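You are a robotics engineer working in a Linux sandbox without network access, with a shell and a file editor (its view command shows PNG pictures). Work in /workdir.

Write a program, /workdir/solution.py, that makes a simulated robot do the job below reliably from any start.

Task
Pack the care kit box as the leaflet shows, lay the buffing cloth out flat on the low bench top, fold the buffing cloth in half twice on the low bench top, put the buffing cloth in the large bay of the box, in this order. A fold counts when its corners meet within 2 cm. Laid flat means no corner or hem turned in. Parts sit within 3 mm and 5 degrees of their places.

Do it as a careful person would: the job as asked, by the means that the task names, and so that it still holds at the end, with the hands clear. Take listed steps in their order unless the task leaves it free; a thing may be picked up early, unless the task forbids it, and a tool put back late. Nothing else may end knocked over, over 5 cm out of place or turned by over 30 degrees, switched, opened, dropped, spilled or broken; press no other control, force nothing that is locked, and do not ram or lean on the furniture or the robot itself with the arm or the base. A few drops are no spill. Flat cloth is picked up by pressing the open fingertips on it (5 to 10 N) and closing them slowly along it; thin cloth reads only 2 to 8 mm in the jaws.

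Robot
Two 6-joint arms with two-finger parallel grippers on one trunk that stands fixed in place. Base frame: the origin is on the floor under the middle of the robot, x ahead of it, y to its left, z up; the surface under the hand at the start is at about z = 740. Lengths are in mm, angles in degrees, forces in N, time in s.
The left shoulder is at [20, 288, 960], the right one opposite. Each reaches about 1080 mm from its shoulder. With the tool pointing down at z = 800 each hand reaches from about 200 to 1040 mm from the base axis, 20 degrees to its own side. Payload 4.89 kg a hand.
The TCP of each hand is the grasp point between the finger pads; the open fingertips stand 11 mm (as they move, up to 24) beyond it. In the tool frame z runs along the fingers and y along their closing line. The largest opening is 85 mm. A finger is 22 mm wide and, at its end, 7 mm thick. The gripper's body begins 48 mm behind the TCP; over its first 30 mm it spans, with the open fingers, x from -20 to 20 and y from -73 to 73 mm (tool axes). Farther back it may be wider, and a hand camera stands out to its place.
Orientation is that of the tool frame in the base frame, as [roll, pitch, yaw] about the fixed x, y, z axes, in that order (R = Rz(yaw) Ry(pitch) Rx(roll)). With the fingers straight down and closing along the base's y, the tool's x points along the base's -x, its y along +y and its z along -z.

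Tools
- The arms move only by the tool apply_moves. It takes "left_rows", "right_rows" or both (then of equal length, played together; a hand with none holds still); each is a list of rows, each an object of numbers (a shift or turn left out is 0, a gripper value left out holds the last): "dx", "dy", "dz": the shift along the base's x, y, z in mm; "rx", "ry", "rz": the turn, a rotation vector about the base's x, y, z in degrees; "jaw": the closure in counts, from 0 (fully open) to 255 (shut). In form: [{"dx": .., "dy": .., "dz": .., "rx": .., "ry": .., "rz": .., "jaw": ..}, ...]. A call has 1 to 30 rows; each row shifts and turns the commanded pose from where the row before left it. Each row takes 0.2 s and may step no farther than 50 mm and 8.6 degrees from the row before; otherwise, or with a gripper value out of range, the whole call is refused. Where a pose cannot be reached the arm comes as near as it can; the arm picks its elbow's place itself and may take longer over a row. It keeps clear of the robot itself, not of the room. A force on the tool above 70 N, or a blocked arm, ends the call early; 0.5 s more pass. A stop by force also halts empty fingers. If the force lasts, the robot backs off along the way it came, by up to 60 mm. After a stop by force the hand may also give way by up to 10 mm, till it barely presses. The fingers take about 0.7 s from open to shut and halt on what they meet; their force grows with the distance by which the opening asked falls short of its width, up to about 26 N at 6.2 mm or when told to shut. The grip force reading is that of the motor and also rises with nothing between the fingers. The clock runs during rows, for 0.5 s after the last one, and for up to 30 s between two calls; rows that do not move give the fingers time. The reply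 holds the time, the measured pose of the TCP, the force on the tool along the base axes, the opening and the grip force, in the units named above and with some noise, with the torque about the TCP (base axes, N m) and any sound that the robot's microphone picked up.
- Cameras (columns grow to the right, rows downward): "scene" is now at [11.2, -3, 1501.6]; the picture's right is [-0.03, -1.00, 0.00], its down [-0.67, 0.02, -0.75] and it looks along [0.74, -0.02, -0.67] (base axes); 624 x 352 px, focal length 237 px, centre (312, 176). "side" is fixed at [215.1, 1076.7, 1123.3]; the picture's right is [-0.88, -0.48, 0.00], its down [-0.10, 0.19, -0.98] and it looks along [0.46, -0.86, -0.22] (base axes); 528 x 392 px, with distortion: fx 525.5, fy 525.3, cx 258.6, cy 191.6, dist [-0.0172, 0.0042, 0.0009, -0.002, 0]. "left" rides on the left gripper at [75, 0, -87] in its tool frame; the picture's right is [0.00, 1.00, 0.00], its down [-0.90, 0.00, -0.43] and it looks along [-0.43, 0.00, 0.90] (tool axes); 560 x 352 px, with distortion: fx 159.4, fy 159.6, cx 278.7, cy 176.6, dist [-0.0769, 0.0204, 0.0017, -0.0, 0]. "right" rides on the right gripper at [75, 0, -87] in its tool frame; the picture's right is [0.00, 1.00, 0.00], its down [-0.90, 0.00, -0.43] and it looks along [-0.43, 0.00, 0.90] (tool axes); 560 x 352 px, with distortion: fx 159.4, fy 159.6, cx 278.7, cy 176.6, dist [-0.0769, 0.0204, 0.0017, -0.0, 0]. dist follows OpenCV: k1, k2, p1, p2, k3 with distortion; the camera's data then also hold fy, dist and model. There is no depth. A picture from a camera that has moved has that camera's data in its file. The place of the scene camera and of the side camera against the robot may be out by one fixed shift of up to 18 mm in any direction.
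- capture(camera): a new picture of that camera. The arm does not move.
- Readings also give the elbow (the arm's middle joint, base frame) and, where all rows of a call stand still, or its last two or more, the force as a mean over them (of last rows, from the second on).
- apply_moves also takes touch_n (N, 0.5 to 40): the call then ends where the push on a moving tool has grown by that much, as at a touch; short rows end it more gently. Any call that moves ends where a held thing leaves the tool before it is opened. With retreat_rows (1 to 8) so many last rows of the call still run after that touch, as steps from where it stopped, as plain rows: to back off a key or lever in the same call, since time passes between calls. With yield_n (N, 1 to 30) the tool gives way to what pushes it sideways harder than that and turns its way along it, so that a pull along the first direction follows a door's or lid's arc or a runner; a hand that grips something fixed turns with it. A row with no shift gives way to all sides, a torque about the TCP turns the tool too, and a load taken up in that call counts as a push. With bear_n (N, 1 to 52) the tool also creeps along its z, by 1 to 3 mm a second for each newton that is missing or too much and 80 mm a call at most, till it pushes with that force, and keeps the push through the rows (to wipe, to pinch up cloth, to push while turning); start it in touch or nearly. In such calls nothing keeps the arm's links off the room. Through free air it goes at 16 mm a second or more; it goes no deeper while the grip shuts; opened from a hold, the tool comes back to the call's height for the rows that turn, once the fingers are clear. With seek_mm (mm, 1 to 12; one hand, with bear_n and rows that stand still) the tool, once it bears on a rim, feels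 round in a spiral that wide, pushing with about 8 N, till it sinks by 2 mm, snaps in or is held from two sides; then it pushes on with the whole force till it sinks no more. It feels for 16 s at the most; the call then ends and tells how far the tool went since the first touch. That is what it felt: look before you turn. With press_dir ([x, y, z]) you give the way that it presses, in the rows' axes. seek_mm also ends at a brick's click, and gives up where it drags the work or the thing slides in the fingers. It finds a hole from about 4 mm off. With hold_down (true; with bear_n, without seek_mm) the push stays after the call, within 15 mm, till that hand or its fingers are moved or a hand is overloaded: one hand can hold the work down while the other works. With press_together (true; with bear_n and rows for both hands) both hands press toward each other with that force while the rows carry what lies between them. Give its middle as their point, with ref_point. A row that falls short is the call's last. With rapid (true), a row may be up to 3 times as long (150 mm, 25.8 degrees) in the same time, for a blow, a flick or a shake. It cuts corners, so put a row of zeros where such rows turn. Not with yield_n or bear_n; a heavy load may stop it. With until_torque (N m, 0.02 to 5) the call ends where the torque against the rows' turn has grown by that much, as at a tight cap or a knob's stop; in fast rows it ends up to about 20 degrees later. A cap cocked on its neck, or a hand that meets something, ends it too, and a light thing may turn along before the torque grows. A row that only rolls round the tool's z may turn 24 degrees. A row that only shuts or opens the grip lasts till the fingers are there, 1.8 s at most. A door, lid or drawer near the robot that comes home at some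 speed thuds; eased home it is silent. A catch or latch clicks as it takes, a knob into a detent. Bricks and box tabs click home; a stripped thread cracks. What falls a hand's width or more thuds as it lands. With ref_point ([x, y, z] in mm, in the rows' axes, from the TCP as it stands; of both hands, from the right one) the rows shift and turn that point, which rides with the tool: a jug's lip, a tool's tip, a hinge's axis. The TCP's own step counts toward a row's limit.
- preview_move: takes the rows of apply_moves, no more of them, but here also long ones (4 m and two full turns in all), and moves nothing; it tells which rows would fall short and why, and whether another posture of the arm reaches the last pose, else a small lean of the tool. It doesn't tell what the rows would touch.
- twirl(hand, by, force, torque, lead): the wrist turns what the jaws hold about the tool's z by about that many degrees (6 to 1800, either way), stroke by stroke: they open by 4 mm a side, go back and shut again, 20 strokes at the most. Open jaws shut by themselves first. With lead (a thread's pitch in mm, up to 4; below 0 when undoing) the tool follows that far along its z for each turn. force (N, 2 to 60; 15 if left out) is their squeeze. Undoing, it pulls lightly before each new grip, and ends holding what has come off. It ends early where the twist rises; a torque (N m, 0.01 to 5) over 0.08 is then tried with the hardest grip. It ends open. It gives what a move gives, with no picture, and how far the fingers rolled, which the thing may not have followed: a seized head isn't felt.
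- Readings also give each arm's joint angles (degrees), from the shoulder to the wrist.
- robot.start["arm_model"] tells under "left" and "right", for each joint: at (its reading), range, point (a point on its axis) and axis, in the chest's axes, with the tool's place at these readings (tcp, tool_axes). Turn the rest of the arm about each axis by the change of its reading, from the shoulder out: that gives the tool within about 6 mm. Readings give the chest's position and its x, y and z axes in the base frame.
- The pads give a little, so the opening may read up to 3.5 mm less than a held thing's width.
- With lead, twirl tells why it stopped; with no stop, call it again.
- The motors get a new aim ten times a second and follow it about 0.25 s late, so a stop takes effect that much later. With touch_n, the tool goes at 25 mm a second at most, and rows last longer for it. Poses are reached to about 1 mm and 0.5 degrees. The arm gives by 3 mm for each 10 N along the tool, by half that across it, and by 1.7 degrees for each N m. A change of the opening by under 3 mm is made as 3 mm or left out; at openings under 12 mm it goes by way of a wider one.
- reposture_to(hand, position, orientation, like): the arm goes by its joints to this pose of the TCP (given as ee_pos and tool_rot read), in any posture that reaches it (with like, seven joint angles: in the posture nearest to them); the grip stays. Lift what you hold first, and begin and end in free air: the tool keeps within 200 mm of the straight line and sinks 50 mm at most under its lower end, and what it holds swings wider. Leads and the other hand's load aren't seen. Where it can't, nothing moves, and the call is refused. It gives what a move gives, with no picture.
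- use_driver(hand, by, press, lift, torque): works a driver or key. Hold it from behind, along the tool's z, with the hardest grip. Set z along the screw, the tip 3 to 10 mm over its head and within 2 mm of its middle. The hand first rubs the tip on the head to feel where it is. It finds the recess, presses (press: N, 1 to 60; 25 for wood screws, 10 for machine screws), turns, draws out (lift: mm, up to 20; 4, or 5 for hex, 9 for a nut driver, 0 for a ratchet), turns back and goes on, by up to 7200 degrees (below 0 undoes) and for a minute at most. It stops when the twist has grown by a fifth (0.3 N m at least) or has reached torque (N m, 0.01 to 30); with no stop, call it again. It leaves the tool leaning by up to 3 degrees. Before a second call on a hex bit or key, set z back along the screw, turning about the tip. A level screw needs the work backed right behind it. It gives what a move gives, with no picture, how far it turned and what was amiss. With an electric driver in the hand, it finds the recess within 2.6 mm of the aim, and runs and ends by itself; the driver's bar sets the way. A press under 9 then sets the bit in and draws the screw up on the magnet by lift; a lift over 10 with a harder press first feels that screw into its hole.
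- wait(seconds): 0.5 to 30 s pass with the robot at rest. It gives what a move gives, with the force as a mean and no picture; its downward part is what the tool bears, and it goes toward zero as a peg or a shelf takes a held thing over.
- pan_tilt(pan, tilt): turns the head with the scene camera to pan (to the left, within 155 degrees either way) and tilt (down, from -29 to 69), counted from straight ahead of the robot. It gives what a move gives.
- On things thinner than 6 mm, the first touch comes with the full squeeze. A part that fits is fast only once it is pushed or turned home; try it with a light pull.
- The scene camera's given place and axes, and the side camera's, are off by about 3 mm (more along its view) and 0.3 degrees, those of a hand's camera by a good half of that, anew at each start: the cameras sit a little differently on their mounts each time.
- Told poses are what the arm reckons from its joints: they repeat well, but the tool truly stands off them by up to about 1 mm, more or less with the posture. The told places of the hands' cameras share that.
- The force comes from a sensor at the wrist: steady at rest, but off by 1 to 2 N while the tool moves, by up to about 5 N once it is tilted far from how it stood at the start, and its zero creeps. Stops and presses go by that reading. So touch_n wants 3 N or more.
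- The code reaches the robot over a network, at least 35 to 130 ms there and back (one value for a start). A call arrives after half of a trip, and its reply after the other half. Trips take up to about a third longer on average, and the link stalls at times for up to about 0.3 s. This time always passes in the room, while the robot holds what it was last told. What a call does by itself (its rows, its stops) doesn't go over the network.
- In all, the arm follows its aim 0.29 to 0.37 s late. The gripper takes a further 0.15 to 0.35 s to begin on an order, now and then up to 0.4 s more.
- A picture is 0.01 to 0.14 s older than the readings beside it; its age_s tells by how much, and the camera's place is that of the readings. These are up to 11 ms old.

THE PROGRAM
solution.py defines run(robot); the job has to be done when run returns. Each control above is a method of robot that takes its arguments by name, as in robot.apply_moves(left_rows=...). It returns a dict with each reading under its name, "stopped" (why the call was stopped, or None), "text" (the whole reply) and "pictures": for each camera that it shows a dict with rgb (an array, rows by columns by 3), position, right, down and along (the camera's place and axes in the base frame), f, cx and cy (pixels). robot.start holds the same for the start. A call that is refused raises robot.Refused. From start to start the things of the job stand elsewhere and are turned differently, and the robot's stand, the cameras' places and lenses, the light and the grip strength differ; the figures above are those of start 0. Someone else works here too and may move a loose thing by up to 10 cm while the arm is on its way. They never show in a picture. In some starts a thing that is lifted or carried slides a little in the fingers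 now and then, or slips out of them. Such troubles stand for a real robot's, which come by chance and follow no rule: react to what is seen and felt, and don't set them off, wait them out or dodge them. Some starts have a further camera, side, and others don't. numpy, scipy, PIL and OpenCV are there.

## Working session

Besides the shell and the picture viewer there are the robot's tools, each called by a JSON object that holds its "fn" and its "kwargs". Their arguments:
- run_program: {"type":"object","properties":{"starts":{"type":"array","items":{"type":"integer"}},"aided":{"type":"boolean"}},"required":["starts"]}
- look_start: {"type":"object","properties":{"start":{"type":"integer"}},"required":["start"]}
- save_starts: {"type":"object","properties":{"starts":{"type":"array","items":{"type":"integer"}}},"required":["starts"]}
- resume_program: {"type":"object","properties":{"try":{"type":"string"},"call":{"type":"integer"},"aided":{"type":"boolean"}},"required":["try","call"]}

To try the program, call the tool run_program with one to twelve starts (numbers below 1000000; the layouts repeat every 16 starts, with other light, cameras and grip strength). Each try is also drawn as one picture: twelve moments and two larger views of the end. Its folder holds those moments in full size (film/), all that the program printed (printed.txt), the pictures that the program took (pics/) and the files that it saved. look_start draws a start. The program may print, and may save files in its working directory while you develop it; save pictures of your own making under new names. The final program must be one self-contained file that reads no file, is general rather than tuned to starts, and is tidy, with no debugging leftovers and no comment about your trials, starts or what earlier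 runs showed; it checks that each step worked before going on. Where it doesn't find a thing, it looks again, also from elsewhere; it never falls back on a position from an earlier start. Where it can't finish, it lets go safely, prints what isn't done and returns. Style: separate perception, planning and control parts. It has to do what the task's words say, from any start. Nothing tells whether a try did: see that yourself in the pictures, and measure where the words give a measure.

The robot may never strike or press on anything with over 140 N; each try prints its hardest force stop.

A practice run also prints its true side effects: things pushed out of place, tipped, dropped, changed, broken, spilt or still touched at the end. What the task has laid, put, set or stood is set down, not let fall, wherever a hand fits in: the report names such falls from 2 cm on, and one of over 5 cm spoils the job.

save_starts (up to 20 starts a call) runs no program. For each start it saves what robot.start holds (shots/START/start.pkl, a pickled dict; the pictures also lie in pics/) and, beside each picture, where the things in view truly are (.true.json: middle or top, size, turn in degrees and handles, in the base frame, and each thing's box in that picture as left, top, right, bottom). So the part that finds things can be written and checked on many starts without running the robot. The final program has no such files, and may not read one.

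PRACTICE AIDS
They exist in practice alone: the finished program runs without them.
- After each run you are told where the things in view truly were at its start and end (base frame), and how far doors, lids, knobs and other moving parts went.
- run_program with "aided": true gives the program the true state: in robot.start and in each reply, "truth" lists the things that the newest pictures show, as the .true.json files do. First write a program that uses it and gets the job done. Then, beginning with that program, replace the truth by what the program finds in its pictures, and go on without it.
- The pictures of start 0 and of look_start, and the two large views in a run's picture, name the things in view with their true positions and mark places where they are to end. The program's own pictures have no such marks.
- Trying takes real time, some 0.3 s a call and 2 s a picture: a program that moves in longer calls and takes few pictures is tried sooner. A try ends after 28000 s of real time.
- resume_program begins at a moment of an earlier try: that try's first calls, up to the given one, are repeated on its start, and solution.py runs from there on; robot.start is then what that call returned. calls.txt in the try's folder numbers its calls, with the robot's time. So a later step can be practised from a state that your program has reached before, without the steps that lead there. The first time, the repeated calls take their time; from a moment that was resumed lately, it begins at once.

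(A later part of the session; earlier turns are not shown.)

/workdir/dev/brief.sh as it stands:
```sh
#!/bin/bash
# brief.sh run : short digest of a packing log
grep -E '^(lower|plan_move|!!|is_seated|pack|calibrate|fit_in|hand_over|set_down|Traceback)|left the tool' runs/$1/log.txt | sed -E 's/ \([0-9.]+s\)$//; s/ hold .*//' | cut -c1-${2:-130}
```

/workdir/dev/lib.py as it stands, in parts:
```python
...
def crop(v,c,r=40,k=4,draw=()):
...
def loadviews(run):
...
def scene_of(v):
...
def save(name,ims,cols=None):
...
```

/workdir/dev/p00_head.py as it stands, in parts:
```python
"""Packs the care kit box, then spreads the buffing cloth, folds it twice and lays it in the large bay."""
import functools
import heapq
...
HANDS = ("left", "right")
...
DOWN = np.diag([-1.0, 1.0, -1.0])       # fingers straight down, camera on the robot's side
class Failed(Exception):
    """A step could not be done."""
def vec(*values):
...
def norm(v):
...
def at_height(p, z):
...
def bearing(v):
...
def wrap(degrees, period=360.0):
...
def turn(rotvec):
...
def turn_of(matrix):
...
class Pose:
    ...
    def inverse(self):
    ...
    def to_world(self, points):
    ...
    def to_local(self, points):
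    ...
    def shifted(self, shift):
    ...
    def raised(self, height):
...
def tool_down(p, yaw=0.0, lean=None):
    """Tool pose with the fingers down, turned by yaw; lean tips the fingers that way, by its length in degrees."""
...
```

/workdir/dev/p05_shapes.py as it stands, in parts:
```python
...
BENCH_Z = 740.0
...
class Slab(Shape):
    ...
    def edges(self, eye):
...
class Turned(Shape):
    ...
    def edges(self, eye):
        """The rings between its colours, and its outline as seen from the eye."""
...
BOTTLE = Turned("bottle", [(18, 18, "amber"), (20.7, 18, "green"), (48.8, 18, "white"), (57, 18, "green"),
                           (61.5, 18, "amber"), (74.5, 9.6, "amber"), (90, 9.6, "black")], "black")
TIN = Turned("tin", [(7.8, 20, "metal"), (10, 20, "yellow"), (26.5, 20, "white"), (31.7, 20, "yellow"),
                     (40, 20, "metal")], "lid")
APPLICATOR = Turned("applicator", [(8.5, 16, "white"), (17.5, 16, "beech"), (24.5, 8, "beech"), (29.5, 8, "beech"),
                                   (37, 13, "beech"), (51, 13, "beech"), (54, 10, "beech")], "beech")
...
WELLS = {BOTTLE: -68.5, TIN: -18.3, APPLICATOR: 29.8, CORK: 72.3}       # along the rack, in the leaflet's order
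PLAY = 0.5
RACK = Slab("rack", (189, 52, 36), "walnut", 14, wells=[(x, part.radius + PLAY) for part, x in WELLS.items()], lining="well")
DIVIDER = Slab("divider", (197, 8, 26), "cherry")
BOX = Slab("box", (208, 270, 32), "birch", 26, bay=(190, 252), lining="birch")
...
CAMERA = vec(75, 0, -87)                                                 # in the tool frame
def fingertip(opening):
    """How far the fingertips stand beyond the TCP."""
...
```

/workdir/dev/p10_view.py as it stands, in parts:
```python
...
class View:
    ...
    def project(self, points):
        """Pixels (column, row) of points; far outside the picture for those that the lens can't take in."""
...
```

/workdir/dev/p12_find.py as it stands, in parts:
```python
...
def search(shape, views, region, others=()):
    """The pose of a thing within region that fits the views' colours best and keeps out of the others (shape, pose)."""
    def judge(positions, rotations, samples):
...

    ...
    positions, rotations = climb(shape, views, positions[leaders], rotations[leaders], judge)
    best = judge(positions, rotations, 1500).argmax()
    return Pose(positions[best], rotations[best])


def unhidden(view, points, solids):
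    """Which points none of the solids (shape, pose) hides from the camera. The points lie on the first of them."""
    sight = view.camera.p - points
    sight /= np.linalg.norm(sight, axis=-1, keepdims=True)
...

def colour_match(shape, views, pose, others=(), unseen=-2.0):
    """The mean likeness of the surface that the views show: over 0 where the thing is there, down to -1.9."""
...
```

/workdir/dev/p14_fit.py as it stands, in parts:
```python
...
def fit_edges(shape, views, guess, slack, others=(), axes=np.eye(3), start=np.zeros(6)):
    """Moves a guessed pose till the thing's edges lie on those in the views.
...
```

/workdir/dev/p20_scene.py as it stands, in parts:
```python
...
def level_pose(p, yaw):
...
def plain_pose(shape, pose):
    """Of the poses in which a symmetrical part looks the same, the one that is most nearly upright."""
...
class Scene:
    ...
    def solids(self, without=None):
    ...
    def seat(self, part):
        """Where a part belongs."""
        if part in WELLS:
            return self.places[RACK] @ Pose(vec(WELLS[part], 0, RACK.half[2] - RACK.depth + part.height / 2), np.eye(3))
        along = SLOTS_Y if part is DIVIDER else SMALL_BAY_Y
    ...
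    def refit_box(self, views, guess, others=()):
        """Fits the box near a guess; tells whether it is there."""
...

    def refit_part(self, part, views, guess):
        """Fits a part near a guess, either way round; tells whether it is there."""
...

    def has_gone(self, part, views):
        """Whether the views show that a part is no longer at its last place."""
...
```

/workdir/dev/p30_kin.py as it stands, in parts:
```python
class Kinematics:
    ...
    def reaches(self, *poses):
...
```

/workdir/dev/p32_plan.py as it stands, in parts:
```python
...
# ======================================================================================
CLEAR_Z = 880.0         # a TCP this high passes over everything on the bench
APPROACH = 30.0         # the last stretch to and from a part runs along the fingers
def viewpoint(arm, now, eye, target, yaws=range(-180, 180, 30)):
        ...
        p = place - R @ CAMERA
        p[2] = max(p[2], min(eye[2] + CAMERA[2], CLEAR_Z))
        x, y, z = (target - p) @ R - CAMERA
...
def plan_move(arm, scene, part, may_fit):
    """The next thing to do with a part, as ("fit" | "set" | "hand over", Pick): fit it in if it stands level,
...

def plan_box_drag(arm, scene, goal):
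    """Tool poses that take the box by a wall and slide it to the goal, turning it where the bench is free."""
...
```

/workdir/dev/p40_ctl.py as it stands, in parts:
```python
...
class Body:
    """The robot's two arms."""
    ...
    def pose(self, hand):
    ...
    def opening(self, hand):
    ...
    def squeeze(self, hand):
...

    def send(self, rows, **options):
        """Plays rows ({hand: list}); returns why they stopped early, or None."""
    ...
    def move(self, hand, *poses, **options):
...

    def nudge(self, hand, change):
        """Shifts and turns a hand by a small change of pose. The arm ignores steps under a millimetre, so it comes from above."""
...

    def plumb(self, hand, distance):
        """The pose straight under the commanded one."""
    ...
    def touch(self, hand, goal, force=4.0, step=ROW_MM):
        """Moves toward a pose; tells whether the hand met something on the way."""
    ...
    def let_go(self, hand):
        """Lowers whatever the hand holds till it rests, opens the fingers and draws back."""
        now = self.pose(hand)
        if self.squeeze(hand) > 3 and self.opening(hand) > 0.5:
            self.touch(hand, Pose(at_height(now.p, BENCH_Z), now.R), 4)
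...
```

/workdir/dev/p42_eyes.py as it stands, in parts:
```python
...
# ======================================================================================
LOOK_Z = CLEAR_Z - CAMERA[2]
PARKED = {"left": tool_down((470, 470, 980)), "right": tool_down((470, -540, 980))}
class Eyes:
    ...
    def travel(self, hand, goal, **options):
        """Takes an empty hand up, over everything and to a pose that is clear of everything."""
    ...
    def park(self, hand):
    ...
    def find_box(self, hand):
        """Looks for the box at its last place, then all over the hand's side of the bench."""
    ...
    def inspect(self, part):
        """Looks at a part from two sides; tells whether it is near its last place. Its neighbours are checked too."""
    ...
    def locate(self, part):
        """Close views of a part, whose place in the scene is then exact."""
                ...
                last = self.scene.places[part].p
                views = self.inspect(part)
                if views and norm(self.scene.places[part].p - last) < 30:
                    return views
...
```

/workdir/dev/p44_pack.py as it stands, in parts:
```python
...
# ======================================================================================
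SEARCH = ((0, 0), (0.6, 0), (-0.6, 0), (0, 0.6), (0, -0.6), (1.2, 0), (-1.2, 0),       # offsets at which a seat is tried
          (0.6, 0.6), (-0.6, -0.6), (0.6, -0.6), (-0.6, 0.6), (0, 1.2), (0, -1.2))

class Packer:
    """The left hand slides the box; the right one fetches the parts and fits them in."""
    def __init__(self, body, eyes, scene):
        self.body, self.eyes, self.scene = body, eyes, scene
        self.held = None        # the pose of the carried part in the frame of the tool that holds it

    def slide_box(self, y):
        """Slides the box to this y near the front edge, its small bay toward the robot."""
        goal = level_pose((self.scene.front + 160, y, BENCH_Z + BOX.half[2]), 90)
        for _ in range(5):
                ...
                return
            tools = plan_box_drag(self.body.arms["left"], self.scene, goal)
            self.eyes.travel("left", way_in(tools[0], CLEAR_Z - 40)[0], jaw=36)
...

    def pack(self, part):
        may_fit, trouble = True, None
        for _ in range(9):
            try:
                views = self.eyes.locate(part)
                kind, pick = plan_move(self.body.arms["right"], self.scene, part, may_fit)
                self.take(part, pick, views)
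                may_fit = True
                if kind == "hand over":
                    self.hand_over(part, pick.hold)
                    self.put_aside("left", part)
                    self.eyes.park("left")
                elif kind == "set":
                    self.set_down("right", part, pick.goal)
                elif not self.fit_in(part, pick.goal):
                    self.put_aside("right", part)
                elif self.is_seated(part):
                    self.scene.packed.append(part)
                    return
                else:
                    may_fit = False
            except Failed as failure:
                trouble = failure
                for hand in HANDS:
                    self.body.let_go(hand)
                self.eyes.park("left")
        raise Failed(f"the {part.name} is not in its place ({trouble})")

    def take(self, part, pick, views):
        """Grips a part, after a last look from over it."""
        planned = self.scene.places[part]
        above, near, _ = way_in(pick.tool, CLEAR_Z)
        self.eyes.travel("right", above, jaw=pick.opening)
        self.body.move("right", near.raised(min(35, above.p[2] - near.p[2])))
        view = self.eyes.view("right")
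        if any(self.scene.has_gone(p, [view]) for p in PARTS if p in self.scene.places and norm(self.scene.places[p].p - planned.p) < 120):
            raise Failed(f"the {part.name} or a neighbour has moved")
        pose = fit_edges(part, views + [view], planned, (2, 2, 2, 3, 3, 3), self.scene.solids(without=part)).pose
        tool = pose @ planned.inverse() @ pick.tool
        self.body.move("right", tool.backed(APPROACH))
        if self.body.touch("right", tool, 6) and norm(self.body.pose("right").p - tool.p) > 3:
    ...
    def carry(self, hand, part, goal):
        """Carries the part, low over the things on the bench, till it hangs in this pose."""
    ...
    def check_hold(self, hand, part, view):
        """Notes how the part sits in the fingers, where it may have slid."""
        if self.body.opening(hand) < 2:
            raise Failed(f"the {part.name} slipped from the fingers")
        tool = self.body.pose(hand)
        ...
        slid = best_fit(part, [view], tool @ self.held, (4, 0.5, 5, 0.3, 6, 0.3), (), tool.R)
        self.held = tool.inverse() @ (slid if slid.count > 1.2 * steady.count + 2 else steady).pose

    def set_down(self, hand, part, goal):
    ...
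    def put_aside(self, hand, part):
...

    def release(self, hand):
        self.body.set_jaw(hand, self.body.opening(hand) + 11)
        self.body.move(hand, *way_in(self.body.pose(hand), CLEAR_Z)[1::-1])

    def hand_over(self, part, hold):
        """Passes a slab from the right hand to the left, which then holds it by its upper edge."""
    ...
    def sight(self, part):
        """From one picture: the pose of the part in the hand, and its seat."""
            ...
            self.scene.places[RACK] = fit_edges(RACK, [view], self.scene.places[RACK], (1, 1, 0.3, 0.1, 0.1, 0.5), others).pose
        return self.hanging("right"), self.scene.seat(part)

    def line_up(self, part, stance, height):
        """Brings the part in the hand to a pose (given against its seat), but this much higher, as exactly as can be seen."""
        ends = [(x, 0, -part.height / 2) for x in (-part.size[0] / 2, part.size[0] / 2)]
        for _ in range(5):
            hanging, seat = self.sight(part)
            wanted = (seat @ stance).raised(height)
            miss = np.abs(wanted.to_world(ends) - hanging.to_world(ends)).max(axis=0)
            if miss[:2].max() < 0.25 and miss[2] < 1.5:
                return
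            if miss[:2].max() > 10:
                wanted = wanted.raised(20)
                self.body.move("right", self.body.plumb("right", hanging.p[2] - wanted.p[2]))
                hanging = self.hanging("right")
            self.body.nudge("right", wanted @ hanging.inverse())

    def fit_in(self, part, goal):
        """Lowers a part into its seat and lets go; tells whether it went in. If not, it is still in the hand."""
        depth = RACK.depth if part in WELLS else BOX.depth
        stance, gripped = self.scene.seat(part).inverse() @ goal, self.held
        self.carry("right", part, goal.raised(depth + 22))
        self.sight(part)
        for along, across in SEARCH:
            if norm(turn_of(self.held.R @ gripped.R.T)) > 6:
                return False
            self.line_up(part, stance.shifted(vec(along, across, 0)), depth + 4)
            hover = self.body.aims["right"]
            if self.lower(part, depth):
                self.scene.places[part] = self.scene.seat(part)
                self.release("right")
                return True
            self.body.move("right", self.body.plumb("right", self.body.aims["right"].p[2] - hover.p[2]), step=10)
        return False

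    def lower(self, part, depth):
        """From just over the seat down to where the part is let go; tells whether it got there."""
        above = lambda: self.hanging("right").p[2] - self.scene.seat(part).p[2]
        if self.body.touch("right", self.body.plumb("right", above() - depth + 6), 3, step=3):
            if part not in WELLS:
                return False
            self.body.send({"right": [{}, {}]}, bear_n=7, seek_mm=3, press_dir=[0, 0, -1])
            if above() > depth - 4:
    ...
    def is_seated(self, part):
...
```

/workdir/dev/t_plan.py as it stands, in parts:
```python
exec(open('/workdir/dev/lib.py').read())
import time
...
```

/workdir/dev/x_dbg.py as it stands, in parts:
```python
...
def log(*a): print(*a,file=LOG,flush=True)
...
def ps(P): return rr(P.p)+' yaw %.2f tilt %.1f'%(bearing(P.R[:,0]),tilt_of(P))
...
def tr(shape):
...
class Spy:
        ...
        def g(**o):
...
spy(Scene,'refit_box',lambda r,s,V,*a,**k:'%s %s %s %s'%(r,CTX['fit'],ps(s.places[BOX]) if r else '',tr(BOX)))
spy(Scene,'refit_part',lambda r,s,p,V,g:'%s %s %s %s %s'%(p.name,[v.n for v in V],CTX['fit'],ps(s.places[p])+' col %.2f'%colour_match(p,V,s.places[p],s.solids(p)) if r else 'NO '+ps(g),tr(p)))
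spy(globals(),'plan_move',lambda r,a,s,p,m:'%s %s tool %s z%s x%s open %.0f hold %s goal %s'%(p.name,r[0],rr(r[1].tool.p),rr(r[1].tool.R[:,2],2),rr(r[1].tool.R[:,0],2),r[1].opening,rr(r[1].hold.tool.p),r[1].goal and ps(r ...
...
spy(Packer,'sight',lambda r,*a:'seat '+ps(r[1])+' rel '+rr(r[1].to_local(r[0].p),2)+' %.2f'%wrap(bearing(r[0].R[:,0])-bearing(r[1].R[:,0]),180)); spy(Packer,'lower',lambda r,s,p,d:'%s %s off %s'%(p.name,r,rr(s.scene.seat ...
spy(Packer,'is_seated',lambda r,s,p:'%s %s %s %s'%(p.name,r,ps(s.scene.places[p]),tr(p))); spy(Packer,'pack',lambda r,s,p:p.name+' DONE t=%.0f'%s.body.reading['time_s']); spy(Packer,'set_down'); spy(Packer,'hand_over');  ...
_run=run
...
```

```bash
cd /workdir && awk '/plan_move divider/{c++} c==1' runs/030_start3/log.txt | grep -v -e '^refit_box' -e view | cut -c1-170 | sed -n 9,40p; echo; awk '/plan_move bottle/{c++} c==1' runs/030_start3/log.txt | grep -v -e view | cut -c1-250 | sed -n 9,42p
```

```text
   . 68 132.7 r[701.2 89.7 825.6] o7.9/35 F[0.8 -0.2 -0.6]  
check_hold [-1.02 0.19 18.97][0.17 0.14 0.14] sup 1.00/18 (0.1s)
sight seat [701.2 91.3 759.0] yaw 89.61 tilt 0.0 rel [-0.47 0.23 47.59] 0.54 (0.2s)
check_hold [-1.14 0.30 18.98][0.17 0.13 0.12] sup 1.00/18 (0.0s)
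sight seat [701.2 91.4 759.0] yaw 89.62 tilt 0.0 rel [-0.44 0.33 47.61] 0.56 (0.2s)
   . 71 134.6 r[702.0 89.7 808.5] o7.9/35 F[0.5 -0.6 0.2]  
check_hold [-1.24 0.27 18.98][0.17 0.13 0.08] sup 1.00/18 (0.1s)
sight seat [701.2 91.3 759.1] yaw 89.65 tilt 0.0 rel [-0.26 -0.49 30.48] -0.03 (0.2s)
   . 73 136.3 r[701.3 90.7 807.1] o7.9/35 F[-0.3 -0.5 -0.9]  
check_hold [-1.10 0.44 18.98][0.16 0.13 0.03] sup 1.00/18 (0.1s)
sight seat [701.1 91.2 759.2] yaw 89.65 tilt 0.0 rel [0.66 0.26 28.96] 0.02 (0.2s)
   . 75 137.9 r[701.9 89.7 808.8] o7.9/35 F[0.3 -0.2 -0.8]  
check_hold [-1.34 0.45 18.98][0.16 0.13 0.04] sup 1.00/18 (0.1s)
sight seat [700.9 91.4 759.2] yaw 89.65 tilt 0.0 rel [-0.27 -0.49 30.66] 0.00 (0.2s)
   . 77 139.5 r[700.9 89.9 808.4] o7.9/35 F[0.0 -0.4 0.3]  
check_hold [-1.23 0.13 18.98][0.16 0.13 0.02] sup 1.00/18 (0.1s)
sight seat [701.1 91.5 759.1] yaw 89.63 tilt 0.0 rel [-0.28 0.37 30.33] 0.05 (0.2s)
   . 79 141.2 r[701.1 90.7 807.9] o7.9/35 F[0.2 -0.2 -0.2]  
   . 80 142.6 r[701.2 90.8 803.6] o7.9/35 F[0.0 -0.4 -0.6] T[0.02 0.02 -0.01] {'touch_n': 3} stopped in row 4 (right hand): the force on the tool changed by as much as wa
lower divider False off [0.59 -0.10 25.52] (0.0s)
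   . 81 143.7 r[701.2 90.0 807.9] o7.9/34 F[-0.2 0.3 -0.2]  
check_hold [-1.24 0.21 18.98][0.15 0.13 -0.00] sup 1.00/18 (0.1s)
sight seat [701.0 91.7 759.2] yaw 89.58 tilt 0.0 rel [-0.36 -0.15 29.77] -0.38 (0.2s)
   . 83 145.5 r[701.7 91.4 808.2] o7.9/35 F[0.2 0.4 -0.3]  
check_hold [-0.97 0.25 18.98][0.15 0.13 -0.01] sup 1.00/18 (0.0s)
sight seat [701.1 91.5 759.2] yaw 89.59 tilt 0.0 rel [0.97 -0.26 30.03] 0.12 (0.2s)
   . 85 147.1 r[701.7 91.5 808.1] o7.9/35 F[0.3 -0.7 -0.6]  
check_hold [-0.95 0.26 18.98][0.15 0.14 -0.01] sup 1.00/18 (0.0s)
sight seat [701.1 91.5 759.2] yaw 89.58 tilt 0.0 rel [1.03 -0.32 29.92] 0.13 (0.2s)
   . 87 148.7 r[700.8 90.6 807.8] o7.9/35 F[0.4 0.4 -0.5]  
check_hold [-1.23 0.31 18.98][0.15 0.13 0.01] sup 1.00/18 (0.1s)
sight seat [700.9 91.5 759.1] yaw 89.58 tilt 0.0 rel [0.24 0.49 29.70] 0.12 (0.2s)

   . 229 324.4 r[669.9 23.4 867.0] o36.0/34 F[0.2 -0.2 -0.9]  
check_hold [-1.16 0.94 17.96][-0.14 -0.14 -39.81] sup 0.77/44 (0.1s)
refit_box True sup 0.83/97 [768.7 90.7 756.0] yaw 89.68 tilt 0.0 TRUE [769 89 756] y90 t0 (0.1s)
sight seat [667.2 23.6 814.0] yaw 89.57 tilt 0.5 rel [0.82 -2.73 35.09] 0.14 (0.2s)
check_hold [-1.08 0.85 17.95][-0.13 -0.15 -39.81] sup 0.79/45 (0.1s)
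refit_box True sup 0.81/95 [768.5 90.7 756.0] yaw 89.70 tilt 0.0 TRUE [769 89 756] y90 t0 (0.1s)
sight seat [667.2 23.8 814.0] yaw 89.62 tilt 0.5 rel [0.52 -2.80 35.08] 0.09 (0.2s)
   . 232 326.5 r[667.1 22.8 850.1] o36.0/35 F[0.4 0.3 -0.1]  
check_hold [-0.07 0.69 16.63][0.33 -1.45 -39.81] sup 0.83/50 (0.1s)
refit_box True sup 0.77/77 [769.3 90.6 756.0] yaw 89.59 tilt 0.0 TRUE [769 89 756] y90 t0 (0.1s)
sight seat [667.0 23.5 814.0] yaw 89.53 tilt 0.5 rel [-0.54 0.43 19.50] 0.18 (0.2s)
   . 234 328.2 r[667.2 24.2 849.1] o36.0/35 F[-0.3 0.0 -0.6]  
check_hold [-0.31 0.63 16.63][0.32 -1.46 -39.81] sup 0.80/48 (0.1s)
refit_box True sup 0.77/76 [768.8 91.0 756.0] yaw 89.66 tilt 0.0 TRUE [769 89 756] y90 t0 (0.1s)
sight seat [666.9 21.6 813.9] yaw 89.60 tilt 0.5 rel [2.54 0.19 18.56] -0.37 (0.2s)
   . 236 329.9 r[668.0 20.9 848.6] o36.0/34 F[0.5 -0.7 -0.7]  
check_hold [-0.44 0.48 16.63][0.35 -1.45 -39.81] sup 0.80/47 (0.1s)
refit_box True sup 0.79/76 [768.7 90.7 756.0] yaw 89.59 tilt 0.0 TRUE [769 89 756] y90 t0 (0.1s)
sight seat [667.1 21.1 813.9] yaw 89.59 tilt 0.5 rel [-0.23 -0.56 18.04] 0.14 (0.2s)
   . 238 331.5 r[667.2 20.8 848.3] o36.0/34 F[0.0 0.4 -0.6]  
check_hold [-0.32 0.59 16.64][0.33 -1.47 -39.81] sup 0.83/50 (0.1s)
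refit_box True sup 0.75/71 [768.6 90.7 756.0] yaw 89.53 tilt 0.0 TRUE [769 89 756] y90 t0 (0.1s)
sight seat [667.0 21.0 813.9] yaw 89.54 tilt 0.5 rel [-0.17 0.37 17.75] 0.16 (0.2s)
   . 240 333.2 r[667.1 21.0 848.5] o36.0/34 F[-0.4 0.1 -0.7]  
   . 241 334.6 r[667.2 21.0 845.2] o36.0/35 F[0.4 0.9 1.0] T[-0.08 0.03 0.00] {'touch_n': 3} stopped in row 4 (right hand): the force on the tool changed by as much as was asked; the 
   . 242 340.6 r[669.8 21.8 831.7] o36.0/35 F[0.1 -0.1 5.0] T[0.04 -0.03 -0.02] {'bear_n': 7, 'seek_mm': 3, 'press_dir': [0, 0, -1]} stopped in row 2 (right hand): it sank and bears again, or is held from two sides; the com the right tool went since 
   . 243 341.8 r[669.9 21.8 831.5] o36.0/34 F[-1.1 -0.7 6.8] {'touch_n': 8} 
lower bottle True off [1.00 -2.48 0.95] (0.0s)
   . 244 343.7 r[670.0 21.8 831.6] o47.5/0 F[0.0 -0.1 0.5]  
   . 245 345.0 r[670.4 22.7 877.9] o47.5/0 F[0.6 0.3 -0.4]  
fit_in True (1.4s)
is_seated bottle False [668.3 21.2 817.3] yaw 89.56 tilt 1.5 TRUE [670 21 813] y140 t0 (0.0s)
   . 247 347.6 r[743.2 -48.6 879.1] o85.1/0 F[-0.6 -0.1 0.6]  
   . 249 349.5 r[743.1 90.8 879.5] o85.1/0 F[0.4 0.0 -0.7]  
```

```bash
cd /workdir && awk '/plan_move bottle fit/{c++} c==4' runs/030_start2/log.txt | grep -v -e view -e refit_box | cut -c1-200 | sed -n 7,32p; echo ...; awk '/fit_in False/{c++} c==1' runs/030_start2/log.txt | grep -v -e view -e refit_box | cut -c1-200 | head -20; awk '/plan_move applicator/{c++} c==1' runs/030_start3/log.txt | grep -v -e view -e refit_box | cut -c1-200 | sed -n 8,50p | grep -v -e check_hold
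```

```text
take [0.10 0.00 17.77][0.01 0.21 -0.20] (0.2s)
   . 309 492.1 r[669.6 -110.4 817.6] o34.8/31 F[-1.1 -0.8 -1.4]  
   . 310 496.0 r[672.5 19.4 867.3] o34.8/30 F[-0.5 -0.9 -0.9]  
check_hold [-0.73 0.75 17.75][0.00 0.21 -0.20] sup 0.79/44 (0.1s)
sight seat [671.8 19.3 813.2] yaw 90.75 tilt 0.2 rel [-0.56 -1.26 36.37] 0.15 (0.3s)
check_hold [-0.75 0.73 17.74][-0.00 0.21 -0.20] sup 0.82/46 (0.1s)
sight seat [671.8 19.3 813.2] yaw 90.75 tilt 0.2 rel [-0.62 -1.23 36.41] 0.15 (0.3s)
   . 313 498.0 r[670.7 20.3 848.7] o34.8/31 F[-1.0 -0.5 -0.3]  
check_hold [-0.29 0.81 16.99][0.08 -1.00 -0.20] sup 0.89/51 (0.1s)
sight seat [672.0 19.3 813.2] yaw 90.81 tilt 0.2 rel [0.74 0.48 18.54] 0.09 (0.3s)
   . 315 499.7 r[671.3 18.8 848.4] o34.8/31 F[-1.0 -0.9 -0.5]  
check_hold [-0.13 0.66 16.99][0.10 -0.99 -0.20] sup 0.79/45 (0.1s)
sight seat [671.9 19.3 813.3] yaw 90.88 tilt 0.2 rel [-0.30 0.13 18.12] -0.48 (0.2s)
   . 317 501.4 r[671.3 18.9 848.8] o34.8/31 F[-1.2 -0.3 -0.4]  
check_hold [0.01 0.70 16.97][0.14 -0.96 -0.19] sup 0.87/52 (0.1s)
sight seat [671.8 19.4 813.3] yaw 90.80 tilt 0.2 rel [-0.20 -0.18 18.49] 0.09 (0.2s)
   . 319 503.0 r[671.3 18.9 848.0] o34.8/31 F[-0.7 -0.4 -0.4]  
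check_hold [-0.08 0.90 16.97][0.18 -0.96 -0.19] sup 0.75/43 (0.1s)
sight seat [672.0 19.3 813.4] yaw 90.83 tilt 0.2 rel [-0.17 -0.17 17.68] 0.05 (0.3s)
   . 321 504.7 r[670.6 19.7 848.2] o34.8/31 F[-0.6 -0.7 -0.3]  
   . 322 506.4 r[670.5 19.4 838.0] o34.8/31 F[-0.4 -0.4 -0.3] {'touch_n': 3} 
   . 323 507.6 r[670.4 19.7 835.7] o34.8/31 F[-0.9 -0.5 0.5] T[0.07 -0.13 -0.01] {'touch_n': 8} stopped in row 2 (right hand): the force on the tool changed by as much as was asked; the 
lower bottle False off [0.78 0.68 5.38] (0.0s)
   . 324 508.9 r[670.5 19.6 847.2] o34.8/31 F[-0.4 -0.7 -1.6]  
check_hold [2.50 0.37 16.29][0.18 -3.94 -0.18] sup 0.76/45 (0.1s)
sight seat [671.7 19.5 813.4] yaw 90.82 tilt 0.2 rel [3.02 0.83 17.61] 0.07 (0.2s)
...
fit_in False (15.2s)
   . 453 670.5 r[672.8 -4.3 858.5] o34.8/31 F[-1.4 0.0 -2.2]  
   . 454 674.0 r[675.6 -110.5 825.5] o34.8/31 F[-1.2 -1.3 -0.2]  
check_hold [2.26 0.21 16.46][-0.15 -10.63 -0.30] sup 0.87/54 (0.1s)
   . 456 675.3 r[676.5 -109.8 808.4] o34.8/31 F[0.1 -1.6 -0.7]  
   . 457 676.4 r[676.3 -109.8 807.3] o34.8/31 F[-0.6 -2.3 0.6] T[0.33 -0.17 -0.08] {'touch_n': 4} stopped in row 1 (right hand): the force on the tool changed by as much as was asked; the 
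   . 458 677.9 r[676.3 -109.8 807.3] o46.7/0 F[-0.6 -2.3 0.4]  
   . 459 679.2 r[681.7 -109.5 879.5] o46.7/0 F[-0.5 -1.7 0.1]  
set_down  (0.1s)
   . 460 680.7 r[746.4 -39.2 879.7] o84.8/0 F[-1.8 -1.2 0.1]  
   . 462 682.6 r[746.1 -179.9 880.5] o84.8/0 F[-0.5 0.0 -0.1]  
refit_part bottle [461, 463] sup 0.68/118 [670.9 -110.2 785.4] yaw 0.00 tilt 0.5 col 0.98 TRUE [671 -110 785] y164 t0 (0.6s)
locate  (1.4s)
plan_move bottle fit tool [670.9 -110.0 803.1] z[-0.00 -0.01 -1.00] x[-1.00 -0.00 0.00] open 56 hold [0.0 0.0 17.7] goal [673.8 1.6 813.5] yaw -86.72 tilt 0.5 (0.5s)
   . 464 686.0 r[671.5 -109.5 880.0] o56.7/0 F[-1.1 -0.9 0.0]  
   . 465 687.1 r[671.4 -109.8 867.6] o56.7/0 F[-0.5 -1.6 0.8]  
   . 467 688.4 r[671.4 -109.8 832.6] o56.7/0 F[-1.4 -1.0 0.4]  
   . 468 690.5 r[671.2 -109.8 802.8] o56.7/0 F[-0.7 -1.1 1.1] {'touch_n': 6} 
   . 469 692.2 r[671.2 -109.9 802.9] o34.8/31 F[-1.0 -1.3 1.4]  
take [0.46 0.00 17.58][-0.18 0.25 -0.00] (0.2s)
   . 327 455.6 r[909.8 -532.5 825.3] o25.1/36 F[0.2 0.0 -0.1]  
   . 328 462.1 r[669.8 119.6 864.0] o25.1/35 F[0.1 0.4 -0.4]  
sight seat [670.1 118.5 794.5] yaw 89.96 tilt 0.5 rel [1.23 0.93 36.10] 0.34 (0.2s)
sight seat [670.1 118.5 794.5] yaw 89.98 tilt 0.5 rel [1.31 1.13 36.04] 0.32 (0.2s)
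   . 331 464.2 r[670.4 117.7 845.7] o25.1/35 F[0.2 0.1 0.0]  
sight seat [670.6 118.9 794.6] yaw 90.05 tilt 0.5 rel [-0.51 0.14 17.60] -0.25 (0.2s)
   . 333 465.9 r[670.9 118.2 846.3] o25.1/34 F[0.0 0.4 0.2]  
sight seat [670.4 118.8 794.6] yaw 90.14 tilt 0.5 rel [-0.26 -0.12 18.27] -0.33 (0.2s)
   . 335 467.6 r[671.1 118.1 842.5] o25.1/35 F[-0.1 0.0 -0.8] T[0.01 0.02 -0.01] {'touch_n': 3} stopped in row 4 (right hand): the force on the tool changed by as much as was asked; the 
   . 336 485.8 r[672.9 115.9 829.5] o25.1/35 F[-0.3 0.6 6.2] {'bear_n': 7, 'seek_mm': 3, 'press_dir': [0, 0, -1]}  the right tool went since the first touch: [1.5, -2.4, -0.2]
   . 337 486.9 r[672.9 115.8 829.4] o25.1/34 F[-0.7 4.1 10.9] {'touch_n': 8} 
lower applicator True off [-2.23 -2.20 1.36] (0.0s)
   . 338 488.8 r[672.7 115.8 829.6] o37.0/0 F[0.7 0.6 0.3]  
   . 339 490.2 r[672.7 113.5 873.6] o37.0/0 F[0.7 -0.5 -1.4]  
   . 340 491.3 r[672.6 116.4 880.0] o37.0/0 F[0.7 0.4 -0.2]  
fit_in True (1.0s)
is_seated applicator False [670.3 118.6 796.4] yaw 90.14 tilt 0.2 TRUE [672 116 795] y76 t0 (0.0s)
   . 342 494.0 r[734.4 151.5 880.6] o85.1/0 F[0.4 -0.2 0.3]  
   . 344 496.0 r[745.1 48.5 880.3] o85.1/0 F[0.6 0.4 -0.2]  
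refit_part applicator [343, 345] sup 0.41/14 NO [670.6 114.1 783.6] yaw -41.68 tilt 7.1 TRUE [672 116 795] y76 t0 (0.3s)
   . 346 498.9 r[795.6 -129.7 942.9] o85.1/0 F[0.0 -0.4 -0.3]  
   . 348 501.2 r[795.9 -379.9 942.9] o85.1/0 F[0.6 0.8 -0.5]  
   . 350 503.5 r[795.7 -620.3 942.6] o85.1/0 F[1.2 0.3 -0.2]  
   . 352 505.4 r[950.0 -623.3 956.0] o85.1/0 F[-0.4 0.5 1.1]  
   . 354 507.7 r[950.3 -378.4 957.3] o85.1/0 F[0.5 0.4 1.0]  
refit_part applicator [347, 349, 351, 353, 355] sup 0.00/0 NO [590.8 -639.9 776.4] yaw -40.23 tilt 37.2 TRUE [672 116 795] y76 t0 (0.3s)
refit_part cork [347, 349, 351, 353, 355] sup 0.86/101 [746.0 -594.4 752.2] yaw 89.57 tilt 89.5 col 1.67 TRUE [746 -596 753] y180 t90 (0.7s)
   . 356 515.1 r[786.5 43.0 942.9] o85.1/0 F[0.4 0.0 0.3]  
   . 358 517.8 r[786.4 -287.7 943.2] o85.1/0 F[0.3 0.6 -0.6]  
   . 360 520.1 r[786.4 -537.6 942.9] o85.1/0 F[-0.5 0.3 0.0]  
   . 362 522.0 r[926.2 -537.3 942.8] o85.1/0 F[-0.4 0.2 -0.3]  
   . 364 524.5 r[926.5 -287.4 943.5] o85.1/0 F[0.3 -0.7 -0.3]  
refit_part applicator [347, 349, 351, 353, 355, 357, 359, 361, 363, 365] sup 0.38/23 NO [707.8 68.7 781.9] yaw 32.87 tilt 14.9 TRUE [672 116 795] y76 t0 (0.9s)
!! locate FAILED the applicator wasn't found
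   . 366 529.8 l[470.5 469.9 978.7] o85.1/0 F[-0.5 0.8 -0.3]  
   . 367 531.0 r[926.5 -287.6 943.5] o85.1/0 F[0.5 -0.5 -0.4]  
   . 368 533.1 r[786.2 -167.4 943.2] o85.1/0 F[0.1 0.0 -0.1]  
   . 370 535.4 r[786.7 -417.2 943.0] o85.1/0 F[0.5 0.0 -0.2]  
   . 372 537.7 r[786.5 -657.7 943.2] o85.1/0 F[0.5 0.3 0.0]  
```

```bash
cd /workdir
cat > dev/sub.py <<'EOF'
def sub(p,a,b):
    p='/workdir/dev/'+p; s=open(p).read(); assert s.count(a)==1,(p,a,s.count(a)); open(p,'w').write(s.replace(a,b))
def between(p,a,b,new):
    p='/workdir/dev/'+p; s=open(p).read(); i=s.index(a); j=s.index(b,i) if b else len(s); open(p,'w').write(s[:i]+new+s[j:])
EOF
python3 - <<'EOF'
exec(open('/workdir/dev/sub.py').read())
p='p44_pack.py'
between(p,'SEARCH = ','class Packer','''TRIES = ((0, 0), (0, 0.7), (0, -0.7), (0.7, 0), (-0.7, 0), (0, 0), (1.5, 0), (-1.5, 0))     # offsets from a seat as seen
JIGGLE = ((1, 0), (0, 1), (-1, 0), (-1, 0), (0, -1), (0, -1), (1, 0), (1, 0), (0, 1), (-1, 0))


''')
between(p,'        if part in WELLS:\n            others = hanging','        return self.hanging("right"), self','')
between(p,'    def line_up',None,'''    def line_up(self, part, stance, height):
        """Brings the part in the hand to a pose (given against its seat), but this much higher, as nearly as the arm can."""
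        for _ in range(4):
            hanging, seat = self.sight(part)
            wanted = (seat @ stance).raised(height)
            miss = np.abs(wanted.p - hanging.p)
            if miss[:2].max() < 0.6 and miss[2] < 1.5 and (part in WELLS or np.abs(turn_of(wanted.R @ hanging.R.T)).max() < 0.35):
                return
            tool = wanted @ self.held.inverse()
            if miss[:2].max() > 8:
                self.body.move("right", self.body.plumb("right", hanging.p[2] - wanted.p[2] - 20), tool.raised(20), step=20)
            self.body.move("right", tool, step=20)

    def fit_in(self, part, goal):
        """Lowers a part into its seat and lets go; tells whether it went in. If not, it is still in the hand."""
        depth = RACK.depth if part in WELLS else BOX.depth
        stance, gripped = self.scene.seat(part).inverse() @ goal, self.held
        self.carry("right", part, goal.raised(depth + 25))
        self.sight(part)
        for along, across in TRIES[:3] if part in WELLS else TRIES:
            if norm(turn_of(self.held.R @ gripped.R.T)) > 5:
                return False
            self.line_up(part, stance.shifted(vec(along, across, 0)), depth + (8 if part in WELLS else 5))
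            hover = self.body.pose("right").p[2]
            if self.lower(part, depth):
                self.scene.places[part] = self.scene.seat(part)
                self.release("right")
                return True
            self.body.move("right", self.body.plumb("right", self.body.pose("right").p[2] - hover), step=10)
        return False

    def lower(self, part, depth):
        """From just over the seat down to where the part is let go; tells whether it went in."""
        above = lambda: self.hanging("right").p[2] - self.scene.seat(part).p[2]
        descend = lambda height, force: self.body.touch("right", self.body.plumb("right", above() - height), force, step=4)
        if descend(depth - 8, 3):
            rim = above()
            self.body.send({"right": [{"dz": -1.2}] + [{"dx": dx, "dy": dy} for dx, dy in JIGGLE] + [{}]})
            if descend(rim - 8, 4) and part in WELLS and above() > rim - 3:
                self.body.send({"right": [{}, {}]}, bear_n=7, seek_mm=3, press_dir=[0, 0, -1])
            if above() > rim - 5 and above() > depth - 6:
                return False
        tips = self.body.pose("right").to_world([(x, 0, fingertip(self.body.opening("right"))) for x in (-11, 11)])[:, 2].min()
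        room = tips - (self.scene.seat(part).p[2] - part.height / 2 + depth) - 2
        lowest = -1.5 if part is DIVIDER else max(above() - room, -1.5)
        if above() > max(lowest, 0) + 1:
            descend(lowest, 6)
        return part in WELLS or above() < max(lowest, 0) + 8

    def press_home(self, part):
        """Presses a part down with the shut fingers; tells whether its top is as low as it should be, and it looks right."""
        seat = self.scene.seat(part)
        top = seat.to_world((RACK_BRIDGE if part is RACK else 0, 0, part.height / 2))
        tool = tool_down(top + fingertip(0) * Z, min((-90, 90), key=lambda yaw: abs(yaw - bearing(-self.body.pose("right").R[:, 0]))))
        self.eyes.travel("right", Pose(at_height(tool.p, CLEAR_Z + 15), tool.R), jaw=0)
        view = self.eyes.view("right")
        self.scene.refit_box([view], self.scene.places[BOX])
        fit = fit_edges(part, [view], self.scene.seat(part), (1, 1, 3, 1, 1, 1), self.scene.solids(without=part))
        if norm((self.scene.seat(part).p - seat.p)) > 6 or fit.support < 0.4:
            return False
        tool = tool.shifted(self.scene.seat(part).p - seat.p)
        self.body.move("right", tool.raised(18))
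        met = self.body.touch("right", tool.raised(-6), 7, step=4)
        height = self.body.pose("right").p[2] - tool.p[2]
        self.body.move("right", self.body.plumb("right", self.body.pose("right").p[2] - CLEAR_Z))
        return met and -4.5 < height < 2
''')
sub(p,'self.is_seated(part)','self.press_home(part)')
sub(p,'(slid if slid.count > 1.2 * steady.count + 2 else steady)','(slid if slid.count > 1.3 * steady.count + 3 else steady)')
between('p40_ctl.py','    def nudge','    def plumb','')
sub('p05_shapes.py','PLAY = 0.5\n','RACK_BRIDGE = 8.0                                                        # where its top is solid near its middle\nPLAY = 0.5\n')
sub('p32_plan.py','CLEAR_Z = 880.0','CLEAR_Z = 900.0')
sub('p32_plan.py','p[2] = max(p[2], min(eye[2] + CAMERA[2], CLEAR_Z))','p[2] = max(p[2], CLEAR_Z - 10 + 55 * abs(R[2, 1]))')
sub('p42_eyes.py','LOOK_Z = CLEAR_Z - CAMERA[2]','LOOK_Z = CLEAR_Z - 10 - CAMERA[2]')
# finding: several candidates
between('p12_find.py','    best = judge(positions, rotations, 1500).argmax()','\n\ndef unhidden','''    scores = judge(positions, rotations, 1500)
    return [Pose(positions[i], rotations[i]) for i in np.argsort(-scores)[:3] if scores[i] > scores.max() - 0.25 * abs(scores.max())]
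''')
sub('p12_find.py','"""The pose of a thing within region that fits the views\' colours best and keeps out of the others (shape, pose)."""','"""The poses of a thing within region that fit the views\' colours best and keep out of the others (shape, pose)."""')
between('p20_scene.py','    def refit_part','    def has_gone','''    def refit_part(self, part, views, guesses):
        """Fits a part near the best of some guesses, either way round; tells whether it is there."""
        others, rated = self.solids(without=part), []
        for guess, R in itertools.product(guesses, [np.eye(3)] + {TIN: [turn(180 * X)], RACK: [turn(180 * Z)]}.get(part, [])):
            fit = best_fit(part, views, Pose(guess.p, guess.R @ R), (3, 3, 3, 6, 6, 6), others)
            match = colour_match(part, views, fit.pose, others)
            if match > 0.3 and fit.support > 0.45:
                rated.append((0.5 * match + 2 * fit.support, fit.pose))
        if rated:
            self.places[part] = plain_pose(part, max(rated, key=lambda pair: pair[0])[1])
        return bool(rated)

    def find_part(self, part, views, region):
        (x0, y0), high = region
        guesses = search(part, views, ((max(x0, self.front - 15), y0), high), self.solids(without=part))
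        if part in self.places:
            guesses.append(self.places[part])
        if region[1][1] > self.places[BOX].p[1] - BOX.half[0] and (part not in WELLS or RACK in self.packed):
            guesses.append(self.seat(part))
        return self.refit_part(part, views, guesses)

''')
sub('x_dbg.py',"else 'NO '+ps(g)","else 'NO '+ps(g[0])")
between('x_dbg.py',"spy(Packer,'is_seated'","spy(Packer,'pack'","spy(Packer,'press_home',lambda r,s,p:'%s %s %s %s'%(p.name,r,ps(s.scene.seat(p)),tr(p))); ")
sub('brief.sh','is_seated','press_home')
EOF
cat > /tmp/a.py <<'EOF'
exec(open('/workdir/dev/lib.py').read())
V=loadviews('030_start3')
ims=[]
for n,part in ((233,BOTTLE),(246,BOTTLE),(332,APPLICATOR),(341,APPLICATOR),(343,APPLICATOR),(343,RACK)):
    v=V[n]; sc=scene_of(v); pose=sc.seat(part)
    if n in (233,332): pose=v.tool@Pose(vec(-1 if n==233 else 0,0.9,17.9 if n==233 else 33.5),DOWN)
    if part is RACK: ed=pose.to_world(part.edges(pose.to_local(v.camera.p))).reshape(-1,3)
    else: ed=pose.to_world(part.edges(pose.to_local(v.camera.p))).reshape(-1,3)
    ed=ed[unhidden(v,ed,[(part,pose)])]
    ims.append(crop(v,pose.p+10*Z,70,4,[(v.project(ed),(255,0,255))]))
save('a',ims,3)
EOF
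python3 /tmp/a.py
```

```text
(no output)
```

View /tmp/a.png

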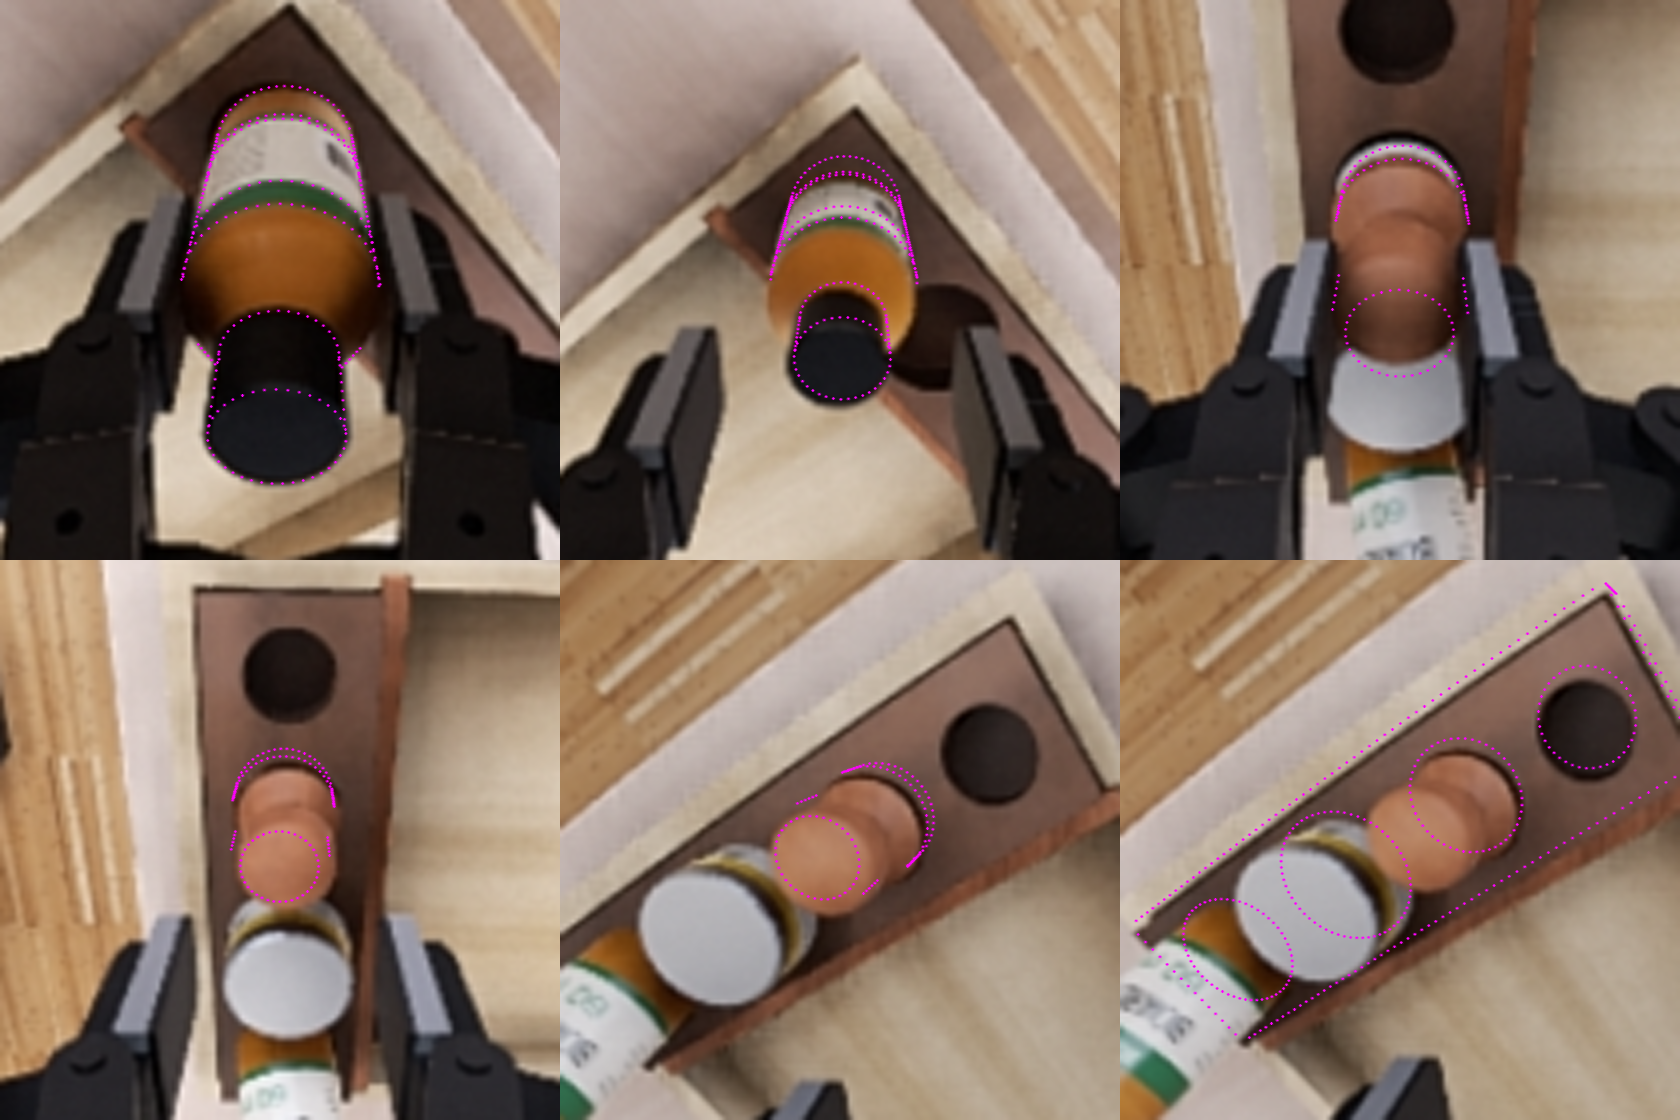

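```bash
cd /workdir && python3 - <<'EOF'
exec(open('/workdir/dev/sub.py').read())
p='p44_pack.py'
between(p,'        self.scene.refit_box([view], self.scene.places[BOX])\n        fit = fit_edges','        tool = tool.shifted','''        self.scene.refit_box([view], self.scene.places[BOX], [(part, seat)])
        if norm(self.scene.seat(part).p - seat.p) > 8 or colour_match(part, [view], self.scene.seat(part), self.scene.solids(without=part)) < 0:
            return False
''')
between(p,'    def pack(self','    def take','''    def pack(self, part):
        may_fit, trouble = True, None
        for _ in range(10):
            try:
                views = self.eyes.locate(part)
                kind, pick = plan_move(self.body.arms["right"], self.scene, part, may_fit)
                self.take(part, pick, views)
                may_fit = True
                if kind == "hand over":
                    self.hand_over(part, pick.hold)
                    self.put_aside("left", part)
                    self.eyes.park("left")
                elif kind == "set":
                    self.set_down("right", part, pick.goal)
                elif not self.fit_in(part, pick.goal):
                    raise Failed(f"the {part.name} would not go in")
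                elif self.press_home(part):
                    self.scene.places[part] = self.scene.seat(part)
                    self.scene.packed.append(part)
                    return
                else:
                    may_fit = False
                    self.eyes.find_box("right")
            except Failed as failure:
                trouble = failure
                self.recover(part)
        raise Failed(f"the {part.name} is not in its place ({trouble})")

    def recover(self, part):
        """Empties the hands and makes sure of the box."""
        if self.held is not None and self.body.holds("right"):
            with contextlib.suppress(Failed):
                self.put_aside("right", part)
        for hand in HANDS:
            self.body.let_go(hand)
        self.held = None
        self.eyes.park("left")
        self.eyes.find_box("right")
        if not is_at_work(self.scene, self.work_y, 2.5):
            self.eyes.park("right")
            self.slide_box(self.work_y)
            self.eyes.park("left")

''')
between(p,'        goal = level_pose((self.scene.front + 160','            tools = plan_box_drag','''        self.work_y, goal = y, box_goal(self.scene, y)
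        for _ in range(5):
            self.eyes.find_box("left")
            if is_at_work(self.scene, y):
                return
''')
sub(p,'''        self.held = None        # the pose''','''        self.work_y = None
        self.held = None        # the pose''')
sub(p,'''    def release(self, hand):
''','''    def release(self, hand):
        self.held = None
''')
sub(p,'''        if self.body.opening(hand) < 2:
''','''        if not self.body.holds(hand):
''')
sub('p00_head.py','import functools','import contextlib\nimport functools')
sub('p40_ctl.py','''    def send(''','''    def holds(self, hand):
        return self.squeeze(hand) > 3 and self.opening(hand) > 0.7

    def send(''')
sub('p40_ctl.py','if self.squeeze(hand) > 3 and self.opening(hand) > 0.5:','if self.holds(hand):')
sub('p32_plan.py','def plan_box_drag','''def box_goal(scene, y):
    """The box near the front edge, its small bay toward the robot."""
    return level_pose((scene.front + 160, y, BENCH_Z + BOX.half[2]), 90)


def is_at_work(scene, y, leeway=1.0):
    box = scene.places[BOX]
    return norm(box.p - box_goal(scene, y).p) < 15 * leeway and abs(wrap(bearing(box.R[:, 0]) - 90)) < 4 * leeway


def plan_box_drag''')
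sub('p42_eyes.py','''                views = self.inspect(part)
''','''                views = self.inspect(part) if self.body.arms["right"].reaches(tool_down(at_height(last - 150 * X, CLEAR_Z))) else None
''')
EOF
dev/build.sh dev/x_dbg.py
```

```text
(no output)
```

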